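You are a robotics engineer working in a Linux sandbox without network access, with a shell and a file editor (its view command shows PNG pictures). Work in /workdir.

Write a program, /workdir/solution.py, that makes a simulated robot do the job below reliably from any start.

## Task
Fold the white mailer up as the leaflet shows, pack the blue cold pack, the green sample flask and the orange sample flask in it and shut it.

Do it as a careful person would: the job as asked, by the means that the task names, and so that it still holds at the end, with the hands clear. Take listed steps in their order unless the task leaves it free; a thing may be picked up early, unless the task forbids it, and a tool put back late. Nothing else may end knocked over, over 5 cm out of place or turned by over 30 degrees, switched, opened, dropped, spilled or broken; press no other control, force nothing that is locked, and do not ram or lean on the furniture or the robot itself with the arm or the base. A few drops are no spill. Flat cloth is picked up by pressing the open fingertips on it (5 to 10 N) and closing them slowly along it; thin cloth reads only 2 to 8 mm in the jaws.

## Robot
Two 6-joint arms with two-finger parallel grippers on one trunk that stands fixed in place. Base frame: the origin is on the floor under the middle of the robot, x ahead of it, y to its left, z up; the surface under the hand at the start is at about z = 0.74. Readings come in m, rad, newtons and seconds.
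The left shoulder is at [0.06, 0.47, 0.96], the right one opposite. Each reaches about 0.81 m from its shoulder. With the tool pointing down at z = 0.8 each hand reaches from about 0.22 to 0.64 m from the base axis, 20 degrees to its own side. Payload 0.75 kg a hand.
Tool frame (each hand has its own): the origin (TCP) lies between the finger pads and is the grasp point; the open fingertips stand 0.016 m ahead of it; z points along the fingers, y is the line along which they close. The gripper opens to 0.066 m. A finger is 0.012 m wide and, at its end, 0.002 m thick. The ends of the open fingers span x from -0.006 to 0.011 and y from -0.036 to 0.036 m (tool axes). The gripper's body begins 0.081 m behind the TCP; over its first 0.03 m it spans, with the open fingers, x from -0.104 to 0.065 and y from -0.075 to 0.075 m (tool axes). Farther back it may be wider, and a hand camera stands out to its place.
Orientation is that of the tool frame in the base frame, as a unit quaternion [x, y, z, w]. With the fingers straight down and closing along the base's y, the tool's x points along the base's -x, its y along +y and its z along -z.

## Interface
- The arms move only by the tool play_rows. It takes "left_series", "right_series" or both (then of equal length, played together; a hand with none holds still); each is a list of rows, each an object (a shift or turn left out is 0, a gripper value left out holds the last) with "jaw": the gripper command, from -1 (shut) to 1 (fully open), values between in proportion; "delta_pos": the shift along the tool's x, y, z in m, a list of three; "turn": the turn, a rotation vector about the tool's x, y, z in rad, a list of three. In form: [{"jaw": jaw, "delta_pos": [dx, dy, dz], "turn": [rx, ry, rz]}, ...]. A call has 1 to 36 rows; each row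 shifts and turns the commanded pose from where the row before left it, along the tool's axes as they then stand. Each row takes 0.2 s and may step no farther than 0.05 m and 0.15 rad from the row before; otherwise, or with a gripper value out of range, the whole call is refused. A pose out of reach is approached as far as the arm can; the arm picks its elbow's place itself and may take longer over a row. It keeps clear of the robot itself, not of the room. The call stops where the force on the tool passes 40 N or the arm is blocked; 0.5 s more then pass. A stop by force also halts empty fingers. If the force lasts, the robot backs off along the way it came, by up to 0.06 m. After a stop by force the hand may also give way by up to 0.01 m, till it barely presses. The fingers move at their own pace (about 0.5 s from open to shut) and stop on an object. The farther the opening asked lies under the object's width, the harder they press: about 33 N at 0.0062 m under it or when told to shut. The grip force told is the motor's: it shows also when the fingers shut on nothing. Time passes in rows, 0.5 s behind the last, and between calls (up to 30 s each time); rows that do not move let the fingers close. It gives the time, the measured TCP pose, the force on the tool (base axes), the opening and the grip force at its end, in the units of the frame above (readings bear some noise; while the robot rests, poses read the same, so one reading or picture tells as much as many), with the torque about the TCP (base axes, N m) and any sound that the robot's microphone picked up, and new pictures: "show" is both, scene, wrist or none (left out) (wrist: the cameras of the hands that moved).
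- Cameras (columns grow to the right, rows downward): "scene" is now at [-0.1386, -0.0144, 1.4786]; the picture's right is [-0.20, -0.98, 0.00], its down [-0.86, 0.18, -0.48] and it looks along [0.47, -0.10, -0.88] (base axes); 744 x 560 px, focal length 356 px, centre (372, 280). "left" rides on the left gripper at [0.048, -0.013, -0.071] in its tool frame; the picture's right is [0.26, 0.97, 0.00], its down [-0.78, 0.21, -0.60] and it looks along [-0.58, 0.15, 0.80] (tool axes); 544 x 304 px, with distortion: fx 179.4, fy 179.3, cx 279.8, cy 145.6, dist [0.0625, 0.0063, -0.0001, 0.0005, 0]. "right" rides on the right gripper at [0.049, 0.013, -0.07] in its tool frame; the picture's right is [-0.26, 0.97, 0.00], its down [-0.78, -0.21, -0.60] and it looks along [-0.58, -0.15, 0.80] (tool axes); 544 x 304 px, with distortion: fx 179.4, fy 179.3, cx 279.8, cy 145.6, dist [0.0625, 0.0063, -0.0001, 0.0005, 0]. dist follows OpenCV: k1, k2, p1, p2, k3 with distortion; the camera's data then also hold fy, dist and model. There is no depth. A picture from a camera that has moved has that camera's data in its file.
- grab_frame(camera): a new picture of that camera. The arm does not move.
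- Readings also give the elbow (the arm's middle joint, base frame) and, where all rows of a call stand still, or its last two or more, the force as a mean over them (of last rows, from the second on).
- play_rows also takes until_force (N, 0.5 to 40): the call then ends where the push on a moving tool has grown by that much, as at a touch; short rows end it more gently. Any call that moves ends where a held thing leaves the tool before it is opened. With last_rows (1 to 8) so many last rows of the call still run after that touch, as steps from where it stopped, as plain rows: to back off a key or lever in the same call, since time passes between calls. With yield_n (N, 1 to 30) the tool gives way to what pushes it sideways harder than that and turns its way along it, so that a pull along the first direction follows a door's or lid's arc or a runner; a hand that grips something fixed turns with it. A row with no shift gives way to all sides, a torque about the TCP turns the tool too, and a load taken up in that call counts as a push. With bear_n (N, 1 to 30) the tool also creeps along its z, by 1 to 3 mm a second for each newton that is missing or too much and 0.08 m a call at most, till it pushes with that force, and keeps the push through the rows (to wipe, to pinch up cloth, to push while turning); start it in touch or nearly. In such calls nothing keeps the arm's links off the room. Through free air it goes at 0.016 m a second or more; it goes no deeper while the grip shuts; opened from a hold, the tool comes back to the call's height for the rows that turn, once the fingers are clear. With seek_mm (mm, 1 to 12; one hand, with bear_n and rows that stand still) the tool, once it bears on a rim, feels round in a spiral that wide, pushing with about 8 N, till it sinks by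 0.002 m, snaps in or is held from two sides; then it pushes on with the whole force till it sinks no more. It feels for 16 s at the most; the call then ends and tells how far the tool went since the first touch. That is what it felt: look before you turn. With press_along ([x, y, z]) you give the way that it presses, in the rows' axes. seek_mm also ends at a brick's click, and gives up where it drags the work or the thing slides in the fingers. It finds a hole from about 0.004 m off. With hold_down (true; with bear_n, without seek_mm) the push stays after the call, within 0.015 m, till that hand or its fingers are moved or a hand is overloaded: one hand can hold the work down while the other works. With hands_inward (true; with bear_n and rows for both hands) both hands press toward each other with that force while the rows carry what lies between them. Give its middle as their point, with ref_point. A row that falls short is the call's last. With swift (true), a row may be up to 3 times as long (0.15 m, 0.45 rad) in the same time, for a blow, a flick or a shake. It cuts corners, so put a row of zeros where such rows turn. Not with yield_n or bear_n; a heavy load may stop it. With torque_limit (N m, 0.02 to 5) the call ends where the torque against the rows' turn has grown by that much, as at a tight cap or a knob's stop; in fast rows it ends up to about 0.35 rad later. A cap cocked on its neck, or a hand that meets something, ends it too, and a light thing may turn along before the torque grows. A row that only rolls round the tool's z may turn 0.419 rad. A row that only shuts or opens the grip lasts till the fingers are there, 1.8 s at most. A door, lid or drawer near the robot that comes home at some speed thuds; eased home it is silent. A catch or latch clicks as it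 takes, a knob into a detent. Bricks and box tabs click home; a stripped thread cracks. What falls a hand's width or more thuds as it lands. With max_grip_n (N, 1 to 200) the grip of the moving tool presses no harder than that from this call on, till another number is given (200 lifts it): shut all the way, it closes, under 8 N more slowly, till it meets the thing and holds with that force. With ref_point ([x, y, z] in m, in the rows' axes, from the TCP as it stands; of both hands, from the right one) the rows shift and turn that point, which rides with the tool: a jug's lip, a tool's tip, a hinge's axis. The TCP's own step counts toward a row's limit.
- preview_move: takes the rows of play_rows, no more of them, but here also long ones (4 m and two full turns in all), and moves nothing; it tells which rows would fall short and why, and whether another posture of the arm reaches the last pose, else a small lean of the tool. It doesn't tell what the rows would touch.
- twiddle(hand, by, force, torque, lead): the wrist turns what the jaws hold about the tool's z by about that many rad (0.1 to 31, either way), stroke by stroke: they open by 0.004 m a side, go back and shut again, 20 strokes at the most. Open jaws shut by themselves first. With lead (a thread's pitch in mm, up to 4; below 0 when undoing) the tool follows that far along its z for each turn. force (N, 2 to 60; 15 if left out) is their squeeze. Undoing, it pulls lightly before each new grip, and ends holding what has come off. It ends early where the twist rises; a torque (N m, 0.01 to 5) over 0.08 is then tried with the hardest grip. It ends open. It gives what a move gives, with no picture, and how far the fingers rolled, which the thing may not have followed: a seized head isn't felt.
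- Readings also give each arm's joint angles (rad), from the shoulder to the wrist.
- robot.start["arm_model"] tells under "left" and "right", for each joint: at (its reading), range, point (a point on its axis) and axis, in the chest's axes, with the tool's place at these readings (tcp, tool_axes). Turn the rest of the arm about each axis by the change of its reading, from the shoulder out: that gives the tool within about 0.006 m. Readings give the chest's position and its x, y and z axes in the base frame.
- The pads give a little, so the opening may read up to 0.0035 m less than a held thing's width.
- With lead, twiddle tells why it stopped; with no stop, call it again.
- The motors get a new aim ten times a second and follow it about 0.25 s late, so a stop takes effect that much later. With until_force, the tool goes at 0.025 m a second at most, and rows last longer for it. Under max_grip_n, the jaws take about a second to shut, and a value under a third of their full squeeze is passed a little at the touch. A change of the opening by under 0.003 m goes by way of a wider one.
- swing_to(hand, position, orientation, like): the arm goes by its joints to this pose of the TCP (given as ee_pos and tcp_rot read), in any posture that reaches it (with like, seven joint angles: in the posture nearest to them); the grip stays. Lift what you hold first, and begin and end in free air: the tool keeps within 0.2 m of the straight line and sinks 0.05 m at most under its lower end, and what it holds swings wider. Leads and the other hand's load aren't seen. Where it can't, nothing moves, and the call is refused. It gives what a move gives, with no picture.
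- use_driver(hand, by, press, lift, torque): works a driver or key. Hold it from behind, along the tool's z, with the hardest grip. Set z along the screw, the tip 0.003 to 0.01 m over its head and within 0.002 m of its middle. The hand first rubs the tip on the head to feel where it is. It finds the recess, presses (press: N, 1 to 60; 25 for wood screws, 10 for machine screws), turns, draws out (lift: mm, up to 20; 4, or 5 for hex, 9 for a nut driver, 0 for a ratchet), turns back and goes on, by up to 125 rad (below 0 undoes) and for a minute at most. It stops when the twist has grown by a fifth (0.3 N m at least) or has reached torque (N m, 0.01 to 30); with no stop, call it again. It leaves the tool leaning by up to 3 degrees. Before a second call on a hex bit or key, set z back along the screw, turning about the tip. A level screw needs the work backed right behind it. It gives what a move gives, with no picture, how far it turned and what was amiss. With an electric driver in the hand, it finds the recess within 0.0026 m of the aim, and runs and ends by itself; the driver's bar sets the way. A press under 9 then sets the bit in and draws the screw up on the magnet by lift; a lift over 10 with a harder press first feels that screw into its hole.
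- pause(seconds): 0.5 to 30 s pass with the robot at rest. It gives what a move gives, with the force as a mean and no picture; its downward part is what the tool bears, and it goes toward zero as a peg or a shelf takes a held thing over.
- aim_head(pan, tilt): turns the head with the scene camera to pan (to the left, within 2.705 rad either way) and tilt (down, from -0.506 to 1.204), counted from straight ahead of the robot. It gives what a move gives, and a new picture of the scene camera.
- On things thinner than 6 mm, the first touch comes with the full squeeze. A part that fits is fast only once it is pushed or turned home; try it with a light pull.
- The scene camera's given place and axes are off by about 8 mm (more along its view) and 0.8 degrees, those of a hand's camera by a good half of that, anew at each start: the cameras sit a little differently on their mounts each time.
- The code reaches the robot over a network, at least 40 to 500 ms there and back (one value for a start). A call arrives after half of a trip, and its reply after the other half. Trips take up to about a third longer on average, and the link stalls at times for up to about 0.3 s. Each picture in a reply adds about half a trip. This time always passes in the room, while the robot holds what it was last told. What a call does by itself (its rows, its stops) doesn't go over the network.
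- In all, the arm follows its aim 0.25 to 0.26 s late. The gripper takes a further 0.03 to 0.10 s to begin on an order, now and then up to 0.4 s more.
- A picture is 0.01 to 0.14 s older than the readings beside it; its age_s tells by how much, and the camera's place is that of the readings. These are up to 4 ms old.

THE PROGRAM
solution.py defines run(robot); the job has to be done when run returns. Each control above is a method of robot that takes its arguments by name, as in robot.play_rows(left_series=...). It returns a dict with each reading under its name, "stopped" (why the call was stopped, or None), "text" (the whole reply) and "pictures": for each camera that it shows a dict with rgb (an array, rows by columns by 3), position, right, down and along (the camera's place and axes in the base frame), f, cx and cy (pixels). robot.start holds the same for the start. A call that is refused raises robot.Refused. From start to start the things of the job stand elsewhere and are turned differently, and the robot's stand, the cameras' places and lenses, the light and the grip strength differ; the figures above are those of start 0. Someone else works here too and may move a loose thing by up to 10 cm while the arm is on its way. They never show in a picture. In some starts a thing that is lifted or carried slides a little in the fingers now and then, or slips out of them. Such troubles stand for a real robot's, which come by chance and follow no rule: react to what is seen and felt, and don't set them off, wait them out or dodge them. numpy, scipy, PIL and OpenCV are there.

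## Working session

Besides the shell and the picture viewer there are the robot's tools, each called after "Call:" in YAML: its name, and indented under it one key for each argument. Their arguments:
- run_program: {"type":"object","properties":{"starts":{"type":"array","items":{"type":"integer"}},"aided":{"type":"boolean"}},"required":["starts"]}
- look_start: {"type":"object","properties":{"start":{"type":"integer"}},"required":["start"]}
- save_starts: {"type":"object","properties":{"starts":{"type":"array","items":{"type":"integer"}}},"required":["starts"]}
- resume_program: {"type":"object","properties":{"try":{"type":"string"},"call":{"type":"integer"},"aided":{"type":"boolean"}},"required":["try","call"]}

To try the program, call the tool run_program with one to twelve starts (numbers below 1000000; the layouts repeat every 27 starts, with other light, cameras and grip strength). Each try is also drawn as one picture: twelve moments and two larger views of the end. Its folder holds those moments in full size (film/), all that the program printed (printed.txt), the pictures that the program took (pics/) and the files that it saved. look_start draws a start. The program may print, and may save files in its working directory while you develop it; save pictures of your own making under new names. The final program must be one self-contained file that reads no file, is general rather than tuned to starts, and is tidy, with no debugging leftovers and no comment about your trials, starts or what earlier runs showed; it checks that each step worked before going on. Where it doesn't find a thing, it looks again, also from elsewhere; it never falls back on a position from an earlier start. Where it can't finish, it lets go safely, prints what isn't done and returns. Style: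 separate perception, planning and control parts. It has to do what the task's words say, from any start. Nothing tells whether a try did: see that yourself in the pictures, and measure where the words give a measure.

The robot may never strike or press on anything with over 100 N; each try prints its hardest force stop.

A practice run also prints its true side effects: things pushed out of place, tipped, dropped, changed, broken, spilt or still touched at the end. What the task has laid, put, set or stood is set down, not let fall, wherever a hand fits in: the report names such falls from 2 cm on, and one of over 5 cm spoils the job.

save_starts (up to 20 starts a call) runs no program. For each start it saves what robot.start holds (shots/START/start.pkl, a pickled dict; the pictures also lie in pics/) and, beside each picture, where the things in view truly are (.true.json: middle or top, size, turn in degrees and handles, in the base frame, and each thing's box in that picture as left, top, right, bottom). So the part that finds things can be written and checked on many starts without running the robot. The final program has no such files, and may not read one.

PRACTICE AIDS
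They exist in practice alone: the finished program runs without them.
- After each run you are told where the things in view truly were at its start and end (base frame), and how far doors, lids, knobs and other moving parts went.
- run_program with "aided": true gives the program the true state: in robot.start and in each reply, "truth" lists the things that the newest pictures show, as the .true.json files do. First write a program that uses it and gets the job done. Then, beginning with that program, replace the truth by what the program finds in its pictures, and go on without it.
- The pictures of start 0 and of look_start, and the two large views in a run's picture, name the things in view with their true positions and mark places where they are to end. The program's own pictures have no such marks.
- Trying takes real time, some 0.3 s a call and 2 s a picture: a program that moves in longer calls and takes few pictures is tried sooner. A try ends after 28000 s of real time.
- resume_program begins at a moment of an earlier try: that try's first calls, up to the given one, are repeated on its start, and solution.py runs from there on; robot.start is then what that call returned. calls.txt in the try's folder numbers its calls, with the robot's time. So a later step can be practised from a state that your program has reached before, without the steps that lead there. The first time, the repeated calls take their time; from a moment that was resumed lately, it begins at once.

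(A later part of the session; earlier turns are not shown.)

```bash
cd /workdir; cat src/6_job.py
```

```text
# ----------------------------------------------------------------------------------------
# The job
# ----------------------------------------------------------------------------------------

FRONT_WALL = "the upright front wall"
FINISHED_WALL = {"outer": 90, "top": 89, "inner": 90, "front ear": 90, "back ear": 90}


def of_side(side, values):
    return {f"{side} {crease}": value for crease, value in values.items()}


class Bench:
    """What is known of the table, and the skills that all steps of the job share."""

    def __init__(self, robot):
        self.rig = Rig(robot)
        self.arms = self.rig.arms
        self.left, self.right = self.arms["left"], self.arms["right"]
        self.mailer, self.last_seen, self.tracker, self.palettes = None, None, None, {}

    @property
    def place(self):
        return self.mailer.place

    def bodies(self):
        return self.left.parts() + self.right.parts()

    def expect(self, folds=(), place=None):
        self.mailer = self.mailer.with_folds(dict(folds)).at(self.place if place is None else place)

    def look(self, doubts=(), slack=6):
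        """Find the mailer's place and the folds in doubt. It may also be as it was last seen, or lie farther off."""
        doubts, view, bodies = dict(doubts), self.rig.view("scene"), self.bodies()

        def fit(guess, slack, widening=1):
            spreads = {"place": slack, **{crease: widening * doubt for crease, doubt in doubts.items()}}
            seen, misfit = self.tracker.locate(view, bodies, guess, spreads)
            return misfit, guess.with_folds({crease: seen.folds[crease] for crease in doubts}).at(seen.place)

        first, others = fit(self.mailer, slack), []
        if first[0] > 0.006:
            others.append(fit(self.last_seen.at(self.place), slack))
        if min(misfit for misfit, _ in (first, *others)) > 0.03:
            rough = fit(fit(self.mailer, 45, 1.5)[1], 15, 1.5)[1]
            others.append(fit(rough, 6))
        misfit, seen = min([first, *(other for other in others if other[0] < first[0] / 2)], key=lambda fit: fit[0])
        require(misfit < 0.3, "the mailer does not look as it should")
        self.mailer = self.last_seen = seen

    def space(self, arm, jaw):
        return Space(arm, self.right if arm is self.left else self.left, self.mailer, jaw)

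    def travel(self, arm, pose, jaw=None, within=None):
        """Bring a hand to a pose through free air."""
        for q in self.space(arm, max(arm.width, jaw or 0)).route(pose):
            arm.swing(q, jaw)
        arm.wait()
        self.rig.move(within)

    def rest(self, *arms):
        for arm in arms:
            if np.linalg.norm(gap(arm.goal, REST[arm.hand])) > 0.02:
                self.travel(arm, REST[arm.hand], OPEN)

    def views(self, arms):
        """Views of the table by camera: from the head, and then from elsewhere with the given free hands."""
        yield "scene", self.rig.view("scene")
        self.rest(*arms)
        yield "scene", self.rig.view("scene")
        for arm in arms:
            for pose in LOOKOUTS[arm.hand]:
                if self.space(arm, OPEN).room(pose) > Space.WANTED:
                    self.travel(arm, pose, OPEN)
                    yield arm.hand, self.rig.view(arm.hand)
            self.rest(arm)

    def find(self, item):
        """Where an item lies on the table."""
        for camera, view in self.views([arm for arm in self.arms.values() if not arm.holds]):
            place = spot_item(view, self.palettes[camera], item)
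            if place is not None:
                return place
        raise Trouble(f"{item.name} is not to be seen")

    def confirm(self, arm, item, place, pose):
        """Look at an item from close above the pose meant for it. Gives its place or None, and if it is as expected."""
        self.travel(arm, shifted(pose, 0.06 * Z + 0.03 * unit(pose[:3, 0] * [1, 1, 0])), OPEN)
        near = spot_item(self.rig.view(arm.hand), self.palettes[arm.hand], item)
        return near, near is not None and np.linalg.norm((near - place)[:2]) < 0.02

    def pinch(self, arm, what, thinnest=1.0, thickest=5.0, force=FULL_GRIP):
        arm.wait(2, SHUT)
        self.rig.act(max_grip_n=force)
        arm.holds = what
        self.check_grip(arm, thinnest, thickest)

    def check_grip(self, arm, thinnest=1.0, thickest=5.0):
        require(thinnest < arm.width < thickest, f"the {arm.hand} hand has no proper hold of {arm.holds}")

    def let_go(self, arm, back=0.06):
        """Ease off, open the jaws a little and draw the fingers back."""
        arm.bear(NONE).wait(1, min(arm.width + 25, OPEN))
        arm.holds, arm.pushing_point = None, TIP
        for way in (-arm.goal[:3, 2], Z):
            if arm.chain.joints(shifted(arm.goal, back * way), arm.goal_q)[1] < MM:
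                arm.shift(back * way)
                break
        self.rig.act(max_grip_n=FULL_GRIP)

    def stand_clear(self, *arms):
        """Have some hands let go, whatever state they are in, and bring them to rest."""
        for arm in self.arms.values():
            arm.drop_rows()
        for step, arm in itertools.product((self.let_go, self.rest), arms):
            for _ in range(2):
                try:
                    step(arm)
                    break
                except Trouble:
                    arm.drop_rows()


class Job(Bench):
    """The steps of the job. Each takes the holds that it needs, so that it can be begun afresh."""

    def __init__(self, robot):
        super().__init__(robot)
        self.loose, self.handled = [], []

    def steps(self):
        return [("find the flat mailer", self.survey),
                ("make room for the folding", self.make_room),
                ("take hold of the blank", self.take_handle),
                ("fold up the back wall", self.fold_back),
                ("fold up the front wall", self.fold_front),
                ("fold the left wall over its ears", self.fold_left_wall),
                ("fold the right wall over its ears", self.fold_right_wall),
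                *((f"pack {item.name}", lambda item=item: self.pack(item)) for item in ITEMS),
                ("fold the lid's wings", self.fold_wings),
                ("tuck the flap in and shut the lid", self.shut)]

    def attempt(self, step):
        """Do a step, beginning afresh after trouble. Returns the last trouble if it never worked."""
        for tries in range(5):
            try:
                if tries and self.tracker:
                    self.look({crease: 20 for crease in self.loose}, slack=15)
                return step()
            except (Trouble, ArithmeticError, ValueError, cv2.error) as trouble:
                complaint = trouble
                propping = tries < 3 and self.right.holds == FRONT_WALL and 1 < self.right.width < 5
                self.stand_clear(*([self.left] if propping else self.arms.values()))
        return complaint

    def run(self):
        steps = self.steps()
        for index, (_, step) in enumerate(steps):
            complaint = self.attempt(step)
            if complaint:
                print(f"Stopped, since {complaint}. Not done:", "; ".join(name for name, _ in steps[index:]))
                return
        print("The mailer is folded, packed and shut.")

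    def survey(self):
        """Find the flat blank, and true up the arms and the scene camera against it."""
        rig, self.mailer, self.tracker = self.rig, None, None
        self.rest(self.left, self.right)
        sightings = (spot_blank(view) for _, view in self.views([self.right]))
        place = next((place for place, match in sightings if match > 0.45), None)
        require(place is not None, "the flat mailer is not to be seen")
        self.rest(self.right)
        view = rig.view("scene")
        survey = Survey({hand: arm.chain for hand, arm in self.arms.items()}, rig.mounts, view.pose, place)
        survey.add("scene", None, *sight_on_blank(view, place, (6, 4, 3, 2, 2))[:2])
        for arm in self.arms.values():
            sights = []
            for pose in SURVEY_POSES[arm.hand]:
                self.travel(arm, pose)
                view = rig.view(arm.hand)
                view.pose, knowledge, count = sight_on_blank(view, survey.place, (25, 25, 16, 16, 10, 6, 4, 3, 3))
                if count > 70:
                    sights.append((count, Palette(view, Mailer(survey.place))))
                    survey.add(arm.hand, arm.q, view.pose, knowledge)
            require(len(sights) > 2, f"the {arm.hand} hand's camera does not find the flat mailer")
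            self.palettes[arm.hand] = max(sights, key=lambda sight: sight[0])[1]
            self.rest(arm)
        rig.scene_pose, self.mailer = survey.scene_pose, Mailer(survey.place)
        view = rig.view("scene")
        self.palettes["scene"] = Palette(view, self.mailer)
        tracker = Tracker(view, self.bodies(), self.palettes["scene"], self.mailer)
        seen, misfit = tracker.locate(view, self.bodies(), self.mailer, {})
        require(misfit < 0.05 and close_to(seen.place, self.place, 5, 2), "the flat mailer has been moved")
        self.tracker, self.last_seen = tracker, self.mailer

    def drag(self, item, to, enough, place=None):
        """Draw an item along the table under two fingertips till enough(place) holds. Returns its place."""
        for _ in range(6):
            place = self.find(item) if place is None else place
            if enough(place):
                return place
            for arm in sorted(self.arms.values(), key=lambda arm: np.linalg.norm(place[:2] - arm.chain.shoulder[:2])):
                poses = self.space(arm, 28).drag(place[:2], np.array(to))
                if poses:
                    break
            require(poses, f"{item.name} lies out of reach")
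            self.rest(self.right if arm is self.left else self.left)
            near, as_expected = self.confirm(arm, item, place, poses[0])
            if as_expected:
                first = shifted(poses[0], (near - place) * [1, 1, 0])
                arm.line(shifted(first, 8 * MM * Z), jaw=28)
                self.rig.move(within=4)
                self.rig.press(arm.line(first, 0.04).bear(-4 * Z), 8)
                arm.line(poses[1], 0.08).bear(NONE).shift(0.06 * Z)
                self.rig.act()
            place = None if as_expected else near
            self.rest(arm)
        raise Trouble(f"{item.name} would not be drawn aside")

    def make_room(self):
        for item in ITEMS:
            self.drag(item, PARKING[item], lambda place: np.linalg.norm(place[:2] - PARKING[item]) < 0.015
                      or not in_the_way(item, place, self.mailer))

    def draw_along(self, to, presses):
        """Draw the mailer along the table under fingertips that press on it, and stay on it."""
        presses = {self.arms[hand]: press for hand, press in presses.items()}
        self.look()
        for arm, press in presses.items():
            self.travel(arm, pressing(arm.chain.shoulder, self.place, 60, *press), press[2])
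        self.look()
        for arm, press in presses.items():
            touch = pressing(arm.chain.shoulder, self.place, 3, *press)
            arm.line(shifted(touch, 12 * MM * Z)).line(touch, 0.05)
            self.rig.press(arm.bear(-8 * Z, rows=2), 10)
        aim = self.place
        for _ in range(4):
            if close_to(self.place, to, 13, 3.5):
                return
            aim = aim + to - self.place
            for arm, press in presses.items():
                arm.line(pressing(arm.chain.shoulder, aim, 3, *press), rows=8)
            self.rig.act()
            self.expect(place=(self.place + 3 * np.array(to)) / 4)
            self.look(slack=15)
        require(close_to(self.place, to, 30, 8), "the mailer does not follow the fingers")

    def bring_blank(self):
        """Both hands draw the flat blank into place, and the right one holds it down there."""
        self.draw_along(BACK_PLACE, ON_FLAT_BLANK)
        self.rig.press(self.right, 17)
        self.right.holds = "the blank's floor"
        self.left.bear(NONE).shift(0.04 * Z)
        self.rig.act()
        self.look()

    def feel_table(self, pose, force):
        """Set the left hand's outer fingertip down on the table. Returns the height that it reads there."""
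        left = self.left
        left.line(shifted(pose, 6 * MM * Z))
        self.rig.move(within=3)
        left.pushing_point = fingertip(1)
        self.rig.press(left.line(pose, 0.04).bear(-4 * Z), force, 2.5)
        return (carry(left.pose, fingertip(1))[2] - TABLE) / MM

    def bend_left_end(self):
        """Bend the blank's left end up by friction on its edge, while the right hand pushes the other way."""
        left, right, place = self.left, self.right, self.place
        inward, hold, beyond = axis(place, -Y), right.push, 0
        self.travel(left, at_left_end(place, 0, 6.5, 40), OPEN)
        floor = self.feel_table(at_left_end(place, 0, 6.5, 0), 9)
        left.line(at_left_end(place, 0, 0, floor), 0.015, push=left.push + 6 * inward)
        right.bear(hold - 3 * inward, rows=3)
        self.rig.act()
        for start, end, force in ((0, 12, 6.5), (12, 32, 8), (32, 48, 8), (48, 58, 6)):
            along = bent_end(place, start).pose("left inner")[:3, 1]
            beyond += np.clip(carry(left.pose - left.goal, fingertip(1)) @ along / MM, -6, 4)
            for fold in between(start, end, 3):
                along = bent_end(place, fold).pose("left inner")[:3, 1]
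                left.line(at_left_end(place, fold, beyond, floor), push=-force * along)
            right.bear(hold - 0.8 * force * inward)
            self.rig.act()
            if left.tip[2] > TABLE + 55 * MM:
                break
        left.line(at_left_end(place, fold, beyond + 15, floor), push=NONE, rows=2)
        right.bear(hold)
        self.rig.act()
        self.expect({"left inner": 12})
        self.look({"left inner": 10}, slack=10)
        require(self.end_rise() > 7, "the blank's end has slipped off the finger")

    def end_rise(self):
        return sum(self.mailer.folds[crease] for crease in HANDLE_FOLDS)

    def take_handle(self):
        """Get a finger under the blank's left end and pinch it."""
        left = self.left
        if left.holds == "the blank's end":
            return
        self.loose = list(HANDLE_FOLDS)
        if self.end_rise() > 7:
            self.travel(left, under_left_end(self.place, 265, 50, 28), OPEN)
        else:
            self.expect(dict.fromkeys(HANDLE_FOLDS, 0))
            self.bring_blank()
            self.bend_left_end()
        place, inward = self.place, axis(self.place, -Y)
        floor = self.feel_table(under_left_end(place, 257, 0, 28), 8)
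        for pose, push in ((under_left_end(place, 246, floor, 28), left.push + 3 * inward),
                           (under_left_end(place, 243, 12, 36), 2 * inward), (handle_grip(place, 42), inward)):
            left.line(pose, 0.04, push=push)
            self.rig.act()
< truncated lines 315-467 >
...goal[2, 3] > TABLE + 0.085 and arm.miss() > 10 * MM:
                    arm.shift(5 * MM * Z)
                    self.rig.act()
            require(arm.miss() < 18 * MM, f"the {side} wall does not roll over")
        self.expect(of_side(side, {"outer": 90, "top": 75, "inner": 85, "front ear": 90, "back ear": 90}))
        self.look({"back": 4})

    def lock_wall(self, side):
        """Squeeze a rolled wall shut and draw its inner panel down till the tabs click into the floor."""
        arm, sign, rig = self.arms[side], SIDES[side], self.rig
        rig.follow(arm, wall_strokes(self.place, sign, WALL_SEATING), 0.05)
        stroke, squeezes = 22 * MM * Z, [13, 17, 21, 25]
        arm.wait(4, SHUT)
        rig.act(max_grip_n=5)
        for ease in (4, 4, 4, 6, 3, 4):
            if rig.clicks > 1:
                break
            if arm.width > 10.5 and squeezes:
                # The tabs have stuck on the floor short of their slots: lift them a little.
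                arm.wait(1, SHUT).shift(stroke, speed=0.02)
                rig.act(max_grip_n=squeezes.pop(0))
                arm.wait(1, SHUT)
            else:
                arm.wait(2, 18).shift(stroke, speed=0.04)
                rig.act()
                arm.wait(4, SHUT)
            arm.shift(-stroke, speed=0.015)
            rig.act(max_grip_n=ease)
        arm.wait(2, 45).shift(0.09 * Z)
        rig.act(max_grip_n=FULL_GRIP)
        self.expect(of_side(side, FINISHED_WALL))
        self.check_wall(side)
        for v in (88.5, 86, 83.5):
            ridge = over(self.place, -5, sign * v, 77, 180)
            arm.line(shifted(ridge, 23 * MM * Z), jaw=SHUT).line(shifted(ridge, 9 * MM * Z), 0.05)
            rig.move(within=2)
            rig.press(arm.line(ridge, 0.03), 24)
            arm.bear(NONE).shift(0.03 * Z)
        rig.act()
        self.check_wall(side)
        require(rig.clicks, f"the {side} wall's tabs have not clicked home")

    def check_wall(self, side):
        self.look(of_side(side, {"outer": 12, "top": 12, "inner": 12}))
        require(self.mailer.folds[f"{side} outer"] > 78, f"the {side} wall has sprung back")
        self.expect(of_side(side, FINISHED_WALL))

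    def fold_left_wall(self):
        self.take_front()
        self.loose = ["front", "back", *of_side("left", FINISHED_WALL)]
        self.lean_front(0)
        self.rig.act()
        if self.is_rolled("left"):
            self.slide_by_front(LEFT_WALL_PLACE)
        else:
            self.raise_left_wall()
        self.lean_front(4)
        self.rig.act()
        self.roll_wall("left")
        self.lock_wall("left")

    def lean_front(self, degrees):
        """Queue the right hand's move to hold the front wall leaning out by so much, and the mailer down."""
        right, crease = self.right, axis(self.place, Y)
        lean = -np.degrees(gap(front_grip(self.place, 92, lean=20), right.goal)[3:] @ crease)
        right.line(about(spot(self.place, -59, 0, 1.5), crease, lean - degrees) @ right.goal, push=-8 * Z, rows=3)

    def raise_left_wall(self):
        """Fold the ears in and raise the wall; the front wall leans out meanwhile to lift its ear clear."""
        left = self.left
        if self.mailer.folds["left outer"] < 30:
            self.slide_by_front(FRONT_PLACE)
            self.fold_ears("left")
            self.travel(left, *wall_strokes(self.place, 1, WALL_APPROACH)[0][0])
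            self.check_ears("left")
            raising = wall_strokes(self.place, 1, WALL_APPROACH[1:] + WALL_RAISING + WALL_RAISED["left"])
        else:
            raising = wall_strokes(self.place, 1, WALL_RAISING[1:] + WALL_RAISED["left"])
            self.travel(left, *raising[0][0])
        self.lean_front(11)
        self.rig.follow(left, raising)
        self.lean_front(0)
        self.rig.act()
        self.expect(of_side("left", {"outer": 68, "top": 4, "inner": 22}))
        self.look(of_side("left", {"outer": 12, "top": 6, "inner": 15}))
        require(self.mailer.folds["left outer"] > 50, "the left wall did not rise")
        self.slide_by_front(LEFT_WALL_PLACE, left)
        self.rig.follow(left, back_righting(self.place))
        self.expect({"back": 88})
        self.look({"back": 5, "left outer": 12})

    def slide_by_front(self, to, *along):
        """Slide the mailer by its front wall, while the other hand may go along with it."""
        right, push = self.right, self.right.push
        for _ in range(2):
            if close_to(self.place, to, 20, 6):
                return
            motion = moved(self.place, to)
            right.bear(0.4 * push)
            for arm in (right, *along):
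                arm.wait(1 - len(arm.rows)).line(motion @ arm.goal, 0.06)
            right.bear(push)
            self.rig.act()
            self.check_grip(right)
            self.expect(place=to)
            self.look(slack=12)

    def take_wall(self, side):
        """Grip a finished side wall from above."""
        arm = self.arms[side]
        if arm.holds != f"the {side} wall":
            self.travel(arm, wall_grip(self.place, SIDES[side], 105), 40)
            self.look()
            arm.line(wall_grip(self.place, SIDES[side], 95)).line(wall_grip(self.place, SIDES[side]), 0.08)
            self.rig.move(within=3)
            self.pinch(arm, f"the {side} wall", 5, 14, force=20)

    def slide_by_wall(self, side, to, push=NONE):
        arm, grip = self.arms[side], wall_grip(to, SIDES[side])
        arm.shift(3 * MM * Z, push=NONE).line(shifted(grip, 3 * MM * Z), 0.09).line(grip, push=push)
        self.rig.act()
        self.check_grip(arm, 5, 14)
        self.expect(place=to)
        self.look(slack=10)
        require(close_to(self.place, to, 20, 8), "the box has slipped in the fingers")

    def fold_right_wall(self):
        left, right = self.left, self.right
        self.take_wall("left")
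        self.loose = list(of_side("right", FINISHED_WALL))
        if right.holds:
            self.let_go(right)
            self.travel(right, shifted(right.goal, 0.03 * Z - 0.1 * Y))
        if self.is_rolled("right"):
            self.slide_by_wall("left", RIGHT_WALL_PLACE, -5 * Z)
        else:
            self.raise_right_wall()
        self.roll_wall("right")
        self.lock_wall("right")
        self.expect({"front": 84, "back": 86.5})
        self.let_go(left, 0.07)
        self.rest(left)

    def raise_right_wall(self):
        """Fold the ears in and raise the wall; the left hand tips the box to let the fingers under it."""
        left, right = self.left, self.right
        if self.mailer.folds["right outer"] < 30:
            self.slide_by_wall("left", RIGHT_EARS_PLACE, -5 * Z)
            self.fold_ears("right")
            self.travel(right, *wall_strokes(RIGHT_WALL_PLACE, -1, WALL_APPROACH)[0][0])
            self.slide_by_wall("left", RIGHT_WALL_PLACE)
            self.check_ears("right")
            level = left.goal
            left.line(about(spot(RIGHT_WALL_PLACE, 0, 95, 0), axis(RIGHT_WALL_PLACE, X), -8) @ level, rows=3)
            self.rig.act()
            self.rig.follow(right, wall_strokes(self.place, -1, WALL_APPROACH[1:]), 0.1)
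            left.line(level, push=-5 * Z, rows=4)
            raising = wall_strokes(self.place, -1, WALL_RAISING + WALL_RAISED["right"])
        else:
            self.slide_by_wall("left", RIGHT_WALL_PLACE, -5 * Z)
            raising = wall_strokes(self.place, -1, WALL_RAISING[1:] + WALL_RAISED["right"])
            self.travel(right, *raising[0][0])
        self.rig.follow(right, raising)
        self.expect(of_side("right", {"outer": 82, "top": 3, "inner": 3}))
        self.look(of_side("right", {"outer": 12, "top": 12, "inner": 12}))
        require(self.mailer.folds["right outer"] > 60, "the right wall did not rise")

    def bring_box(self, to):
        self.look()
        if not close_to(self.place, to, 20, 8):
            self.take_wall("right")
            self.slide_by_wall("right", to)
            self.let_go(self.right, 0.08)

    def pack(self, item):
        box_place, v, base = BERTHS[item]
        self.loose = ["lid"]
        self.bring_box(box_place)
        if item in self.handled and self.is_packed(item):
            return
        self.pick_up(item)
        try:
            self.set_in(item, v, base)
        except Trouble:
            self.put_down(item)
            raise
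        require(self.is_packed(item), f"{item.name} is not in the box")

    def pick_up(self, item):
        right, near = self.right, None
        for _ in range(4):
            place = self.drag(item, PICKING[item], lambda place: self.space(right, OPEN).grasp(place) is not None, near)
            heading = self.space(right, OPEN).grasp(place)
            near, as_expected = self.confirm(right, item, place, hand_pose([*place[:2], TABLE + 18 * MM], heading))
            if as_expected:
                break
        require(as_expected, f"{item.name} is not where it seemed to be")
        grip = hand_pose([*near[:2], TABLE + 5 * MM], heading + wrap(near[2] - heading, 180))
        right.line(shifted(grip, 23 * MM * Z))
        self.rig.move(within=2)
        right.line(grip, 0.06)
        self.rig.act()
        self.handled.append(item)
        self.pinch(right, item, item.width / MM - 6, item.width / MM + 4, force=15)

    def set_in(self, item, v, base):
        """Carry the held item low to the box, lift it over the wall and lower it till it lies."""
        right, width = self.right, item.width / MM
        self.look()
        beside = np.copysign(165, carry(inverse(self.mailer.pose()), right.tip)[1])
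        right.shift(0.036 * Z, speed=0.05)
        self.travel(right, over(self.place, -12, beside, 42, 180))
        self.check_grip(right, width - 6, width + 4)
        self.look()
        right.line(over(self.place, -12, beside, 104, 180), 0.1).line(over(self.place, -2, v, 104, 180), 0.1)
        self.rig.move(within=2)
        self.check_grip(right, width - 6, width + 4)
        self.rig.lower(right, over(self.place, 1, v, base + 3, 180))
        self.check_grip(right, width - 6, width + 4)
        require(right.tip[2] < TABLE + 50 * MM, f"{item.name} does not go into the box")
        right.wait(2, width + 6).line(over(self.place, 1, v, 110, 180), 0.1)
        right.holds = None
        self.rig.act(max_grip_n=FULL_GRIP)

    def put_down(self, item):
        """Lay an item that is still in the fingers back on the table."""
        right = self.right
        right.drop_rows()
        if right.width > item.width / MM / 2:
            down = hand_pose([*PICKING[item], TABLE + 4 * MM], 130)
            self.travel(right, shifted(down, 0.06 * Z))
            self.rig.lower(right, down)

    def is_packed(self, item):
        self.travel(self.right, over(self.place, -5, 20, 125, 180), OPEN)
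        return shows_in_box(self.rig.view("right"), self.palettes["right"], item, self.mailer)

    def fold_wings(self):
        """Each wing is creased flat against the lid while the other hand holds the lid."""
        left, right = self.left, self.right
        self.loose = ["lid", "left wing", "right wing"]
        self.bring_box(LID_PLACE)
        grip = beside_lid(self.mailer, -1, 1.5, 70, SHUT, 60, 45)
        self.travel(right, shifted(grip, -0.085 * grip[:3, 2]), 50)
        self.look({"lid": 4})
        self.rig.follow(right, [[(beside_lid(self.mailer, -1, 1.5, 70, SHUT, 60, 45), 50)]], 0.1)
        self.pinch(right, "the lid", 1, 10)
        for side, sign in SIDES.items():
            arm = self.arms[side]
            if arm.holds:
                self.let_go(arm, 0.09)
            self.travel(arm, shifted(beside_lid(self.mailer, sign, *WING_SWEEP[0][0]), 0.02 * Z), SHUT)
            self.look({"lid": 3})
            self.rig.follow(arm, wing_strokes(self.mailer, sign, WING_SWEEP))
            self.rig.follow(arm, wing_strokes(self.mailer, sign, WING_CREASE), 0.04)
            arm.holds = f"the {side} wing"
            self.expect({f"{side} wing": 172})
            self.check_grip(arm, 4.5, 12)
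        for side in ("right", "left"):
            arm = self.arms[side]
            self.rig.follow(arm, wing_strokes(self.mailer, SIDES[side], WING_RELEASE), 0.06)
            arm.holds = None
            self.expect({f"{side} wing": 100})
            arm.shift(0.04 * SIDES[side] * Y)
            self.rig.move()

    def shut(self):
        left, right = self.left, self.right
        self.loose = ["lid", "flap"]
        if self.mailer.folds["lid"] < 62:
            self.tuck_flap()
        else:
            self.travel(right, shifted(tucking(self.mailer)[1][0][0][0], 0.04 * Z), OPEN)
        self.expect({"lid": 91, "flap": 88, "left wing": 92, "right wing": 92})
        self.rig.follow(right, tucking(self.mailer)[1], 0.06, rows=2)
        for force in (12, 19, 26):
            self.rig.press(right, force)
            home = right.tip[2] < TABLE + 85 * MM
            if home:
                break
        right.bear(NONE).shift(0.06 * Z, speed=0.03)
        self.rig.act()
        self.rest(left, right)
        self.look({"lid": 15, "flap": 15})
        require(home and self.mailer.folds["lid"] > 84, "the lid does not go home")

    def tuck_flap(self):
        """Swing the lid down with its flap inside the front wall, while the left hand holds the box."""
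        left, right = self.left, self.right
        self.travel(left, on_left_wall(self.place, 110), OPEN)
        self.look({"lid": 4, "flap": 6})
        left.line(on_left_wall(self.place, 86), 0.05)
        self.rig.move(within=2)
        self.rig.press(left.line(on_left_wall(self.place, 77), 0.03).bear(-8 * Z), 18)
        if self.mailer.folds["flap"] < 45:
            self.crease_flap()
        strokes = tucking(self.mailer)[0]
        self.travel(right, shifted(strokes[0][0][0], 0.03 * Z), OPEN)
        for stroke in strokes:
            self.rig.follow(right, [stroke], 0.06, rows=2)
            require(right.miss() < 20 * MM, "the lid catches on the box")
        left.bear(NONE).shift(0.05 * Z + 0.04 * Y)

    def crease_flap(self):
        right, mailer = self.right, self.mailer
        first = mailer.folds["flap"]
        self.travel(right, shifted(flap_grip(mailer, first), axis(self.place, -0.13 * Y)), 50)
        self.rig.follow(right, [[(flap_grip(mailer, first), 50)]], 0.15)
        self.pinch(right, "the flap")
        for start, end in itertools.pairwise(np.linspace(first, 112, 4)):
            for fold in between(start, end, 4):
                right.line(flap_grip(mailer, fold), push=axis(self.place, X) * np.interp(fold, (0, 20, 110), (0, 1.2, 3)))
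            self.rig.act()
        for fold in between(112, 58, 4):
            right.line(flap_grip(mailer, fold), push=NONE)
        self.rig.act()
        self.check_grip(right)
        right.wait(1, 30).line(flap_grip(mailer, 58, 85))
        right.holds = None
        self.rig.act()
        self.expect({"flap": 58})
        self.look({"lid": 3, "flap": 5})


def run(robot):
    Job(robot).run()
```

```bash
cd /workdir; sed -n 312,472p src/6_job.py
```

```text
                           (under_left_end(place, 243, 12, 36), 2 * inward), (handle_grip(place, 42), inward)):
            left.line(pose, 0.04, push=push)
            self.rig.act()
        left.pushing_point = TIP
        require(left.miss() < 10 * MM, "the finger did not get under the blank's end")
        self.pinch(left.wait(1, 33).bear(NONE), "the blank's end")
        self.expect(HANDLE_FOLDS)
        if self.right.holds:
            self.let_go(self.right, 0.08)
        left.line(handle_grip(place))

    def slide_by_handle(self, to):
        self.left.line(shifted(handle_grip(to), 4 * MM * Z), 0.08, push=NONE).line(handle_grip(to))
        self.rig.act()
        self.check_grip(self.left)
        self.expect(place=to)
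        self.look(dict.fromkeys(HANDLE_FOLDS, 10), slack=10)
        require(close_to(self.place, to, 25, 9), "the blank has slipped in the fingers")

    def fold_back(self):
        left, right = self.left, self.right
        self.take_handle()
        self.slide_by_handle(BACK_PLACE)
        fold = self.mailer.folds["back"]
        if fold < 15:
            fold = 15
            self.travel(right, shifted(under_lid(self.place, fold, 110), 0.04 * Z), SHUT)
            left.line(tipped(BACK_PLACE, -134, -16) @ handle_grip(BACK_PLACE), 0.08)
            self.rig.act()
            self.check_grip(left)
            right.line(under_lid(self.place, fold, 60)).line(under_lid(self.place, fold))
            self.rig.move()
        else:
            fold = min(fold - 10, 85)
            self.travel(right, under_lid(self.place, fold, 90), SHUT)
            right.line(under_lid(self.place, fold))
            self.rig.move()
        left.line(handle_grip(BACK_PLACE), 0.08, push=-5 * Z)
        self.rig.act()
        self.loose = [*HANDLE_FOLDS, "back", "lid"]
        self.expect({"back": 50})
        sweep = [[(under_lid(self.place, fold), SHUT) for fold in between(start, end, 6)]
                 for start, end in itertools.pairwise(np.linspace(fold, 100, 4))]
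        self.rig.follow(right, sweep, 0.15)
        self.expect({"back": 93, "lid": 7})
        held = self.place
        self.look({"back": 12, "lid": 8}, slack=10)
        require(self.mailer.folds["back"] > 70, "the back wall did not rise")
        if not close_to(self.place, held, 30, 3):
            # The blank's right end still hangs on the finger, and only seems to be turned.
            self.expect(place=held)
        self.overbend_back()
        self.expect({"back": 90, "lid": -5, "left back ear": -30, "right back ear": -30})
        self.look({"back": 10, "lid": 4, "left back ear": 8, "right back ear": 8}, slack=12)
        require(self.mailer.folds["back"] > 84.5, "the back wall does not stay up")

    def overbend_back(self):
        """Press the back wall far down over the floor, since its crease springs back by a third."""
        right, place = self.right, self.place
        self.rig.follow(right, [[(on_back_wall(place, fold), SHUT) for fold in (115, 128, 142)]], 0.15)
        for _ in range(10):
            more = np.clip(0.85 * (25 - right.force[2]), -12, 16) * right.goal[:3, 2]
            right.bear(right.push + more, rows=2).wait(2)
            self.rig.act()
            if right.tip[2] < TABLE + 25 * MM:
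                break
        right.bear(NONE, rows=2)
        self.rig.follow(right, [[(on_back_wall(place, fold), SHUT) for fold in (128, 110, 90, 75)]], 0.15)

    def fold_front(self):
        left, right = self.left, self.right
        if self.mailer.folds["front"] > 25:
            return self.take_front()
        self.take_handle()
        self.travel(right, over(self.place, 40, -240, 190, 60), OPEN)
        self.slide_by_handle(FRONT_PLACE)
        place = self.place
        above, *way_in = way_to_front(place)
        self.travel(right, over(place, -80, -170, 200, 90, 20), OPEN)
        left.line(tipped(FRONT_PLACE, 59, 25) @ handle_grip(FRONT_PLACE), 0.08)
        self.rig.follow(right, [[(above, OPEN)]], 0.15)
        self.check_grip(left)
        self.rig.follow(right, [[(pose, OPEN) for pose in way_in]], 0.15)
        self.loose = [*HANDLE_FOLDS, "back", "front"]
        self.pinch(right.wait(1, 33), "the front panel")
        for start, end in itertools.pairwise([(30, 25), (45, 18), (65, 10), (92, 0)]):
            for fold, tip in between(start, end, 4):
                right.line(front_grip(place, fold, tip))
                left.line(tipped(FRONT_PLACE, 59, tip) @ handle_grip(FRONT_PLACE))
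                keep_in_step(left, right)
            self.rig.act()
        self.expect({"front": 90})
        left.bear(-4 * Z)
        self.rig.act()
        right.wait(1, SHUT).line(front_grip(place, 92, lean=20), rows=6)
        self.rig.act(max_grip_n=4)
        self.pinch(right, "the front panel")
        self.let_go(left, 0.045)
        self.settle_front()

    def settle_front(self, slack=10):
        self.right.bear(-8 * Z, rows=2)
        self.rig.act()
        self.expect({"front": 90})
        self.look({"front": 5, "back": 6, "left inner": 15}, slack)
        self.check_grip(self.right)
        require(self.mailer.folds["front"] > 78, "the front wall does not stand")
        self.right.holds = FRONT_WALL

    def take_front(self):
        """Pinch the front wall, which has sprung back, and hold it upright again."""
        right = self.right
        if right.holds == FRONT_WALL:
            return
        if self.place[0] < FRONT_PLACE[0] - 0.025:
            self.draw_along((FRONT_PLACE[0], *self.place[1:]), ON_RIGHT_END)
            self.let_go(right)
        self.look({"front": 20})
        grip = sprung_front_grip(self.place, self.mailer.folds["front"])
        self.travel(right, shifted(grip, -0.06 * grip[:3, 2]), OPEN)
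        self.rig.follow(right, [[(grip, OPEN)], [(grip, 24)]], 0.08, rows=2)
        right.line(shifted(grip, (front_grip(self.place, 92, lean=20) - grip)[2, 3] * Z), jaw=SHUT, rows=4)
        self.pinch(right, "the front panel")
        self.settle_front(slack=20)

    def fold_ears(self, side):
        arm = self.arms[side]
        for stroke in EAR_STROKES[side]:
            start, strokes = ear_stroke(self.place, SIDES[side], *stroke)
            self.travel(arm, start, SHUT)
            self.rig.follow(arm, strokes)
            self.expect({f"{side} {'back' if stroke[0] > 0 else 'front'} ear": 75})

    def check_ears(self, side):
        ears = of_side(side, {"front ear": 25, "back ear": 25})
        self.look({**ears, "back": 6, f"{side} inner": 12})
        require(min(self.mailer.folds[ear] for ear in ears) > 40, f"a {side} ear is not folded in")

    def is_rolled(self, side):
        return self.mailer.folds[f"{side} top"] + self.mailer.folds[f"{side} inner"] > 75

    def roll_wall(self, side):
        """Roll a raised side wall over its ears and down. A finger that catches on its crease is lifted."""
        arm, sign = self.arms[side], SIDES[side]
        if self.is_rolled(side) and self.mailer.folds[f"{side} outer"] > 75:
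            return self.travel(arm, *wall_strokes(self.place, sign, WALL_STRADDLING)[0][0])
        self.rig.clicks = 0
        if self.is_rolled(side):
            rolling = wall_strokes(self.place, sign, WALL_ROLLING_AGAIN)
            self.travel(arm, *rolling[0][0])
        else:
            rolling = wall_strokes(self.place, sign, WALL_TIPPING[side] + WALL_ROLLING)
        for stroke in rolling + wall_strokes(self.place, sign, WALL_LOWERING):
            self.rig.follow(arm, [stroke], 0.06)
            for _ in range(4):
                if arm.goal[2, 3] > TABLE + 0.085 and arm.miss() > 10 * MM:
                    arm.shift(5 * MM * Z)
                    self.rig.act()
            require(arm.miss() < 18 * MM, f"the {side} wall does not roll over")
        self.expect(of_side(side, {"outer": 90, "top": 75, "inner": 85, "front ear": 90, "back ear": 90}))
        self.look({"back": 4})
```

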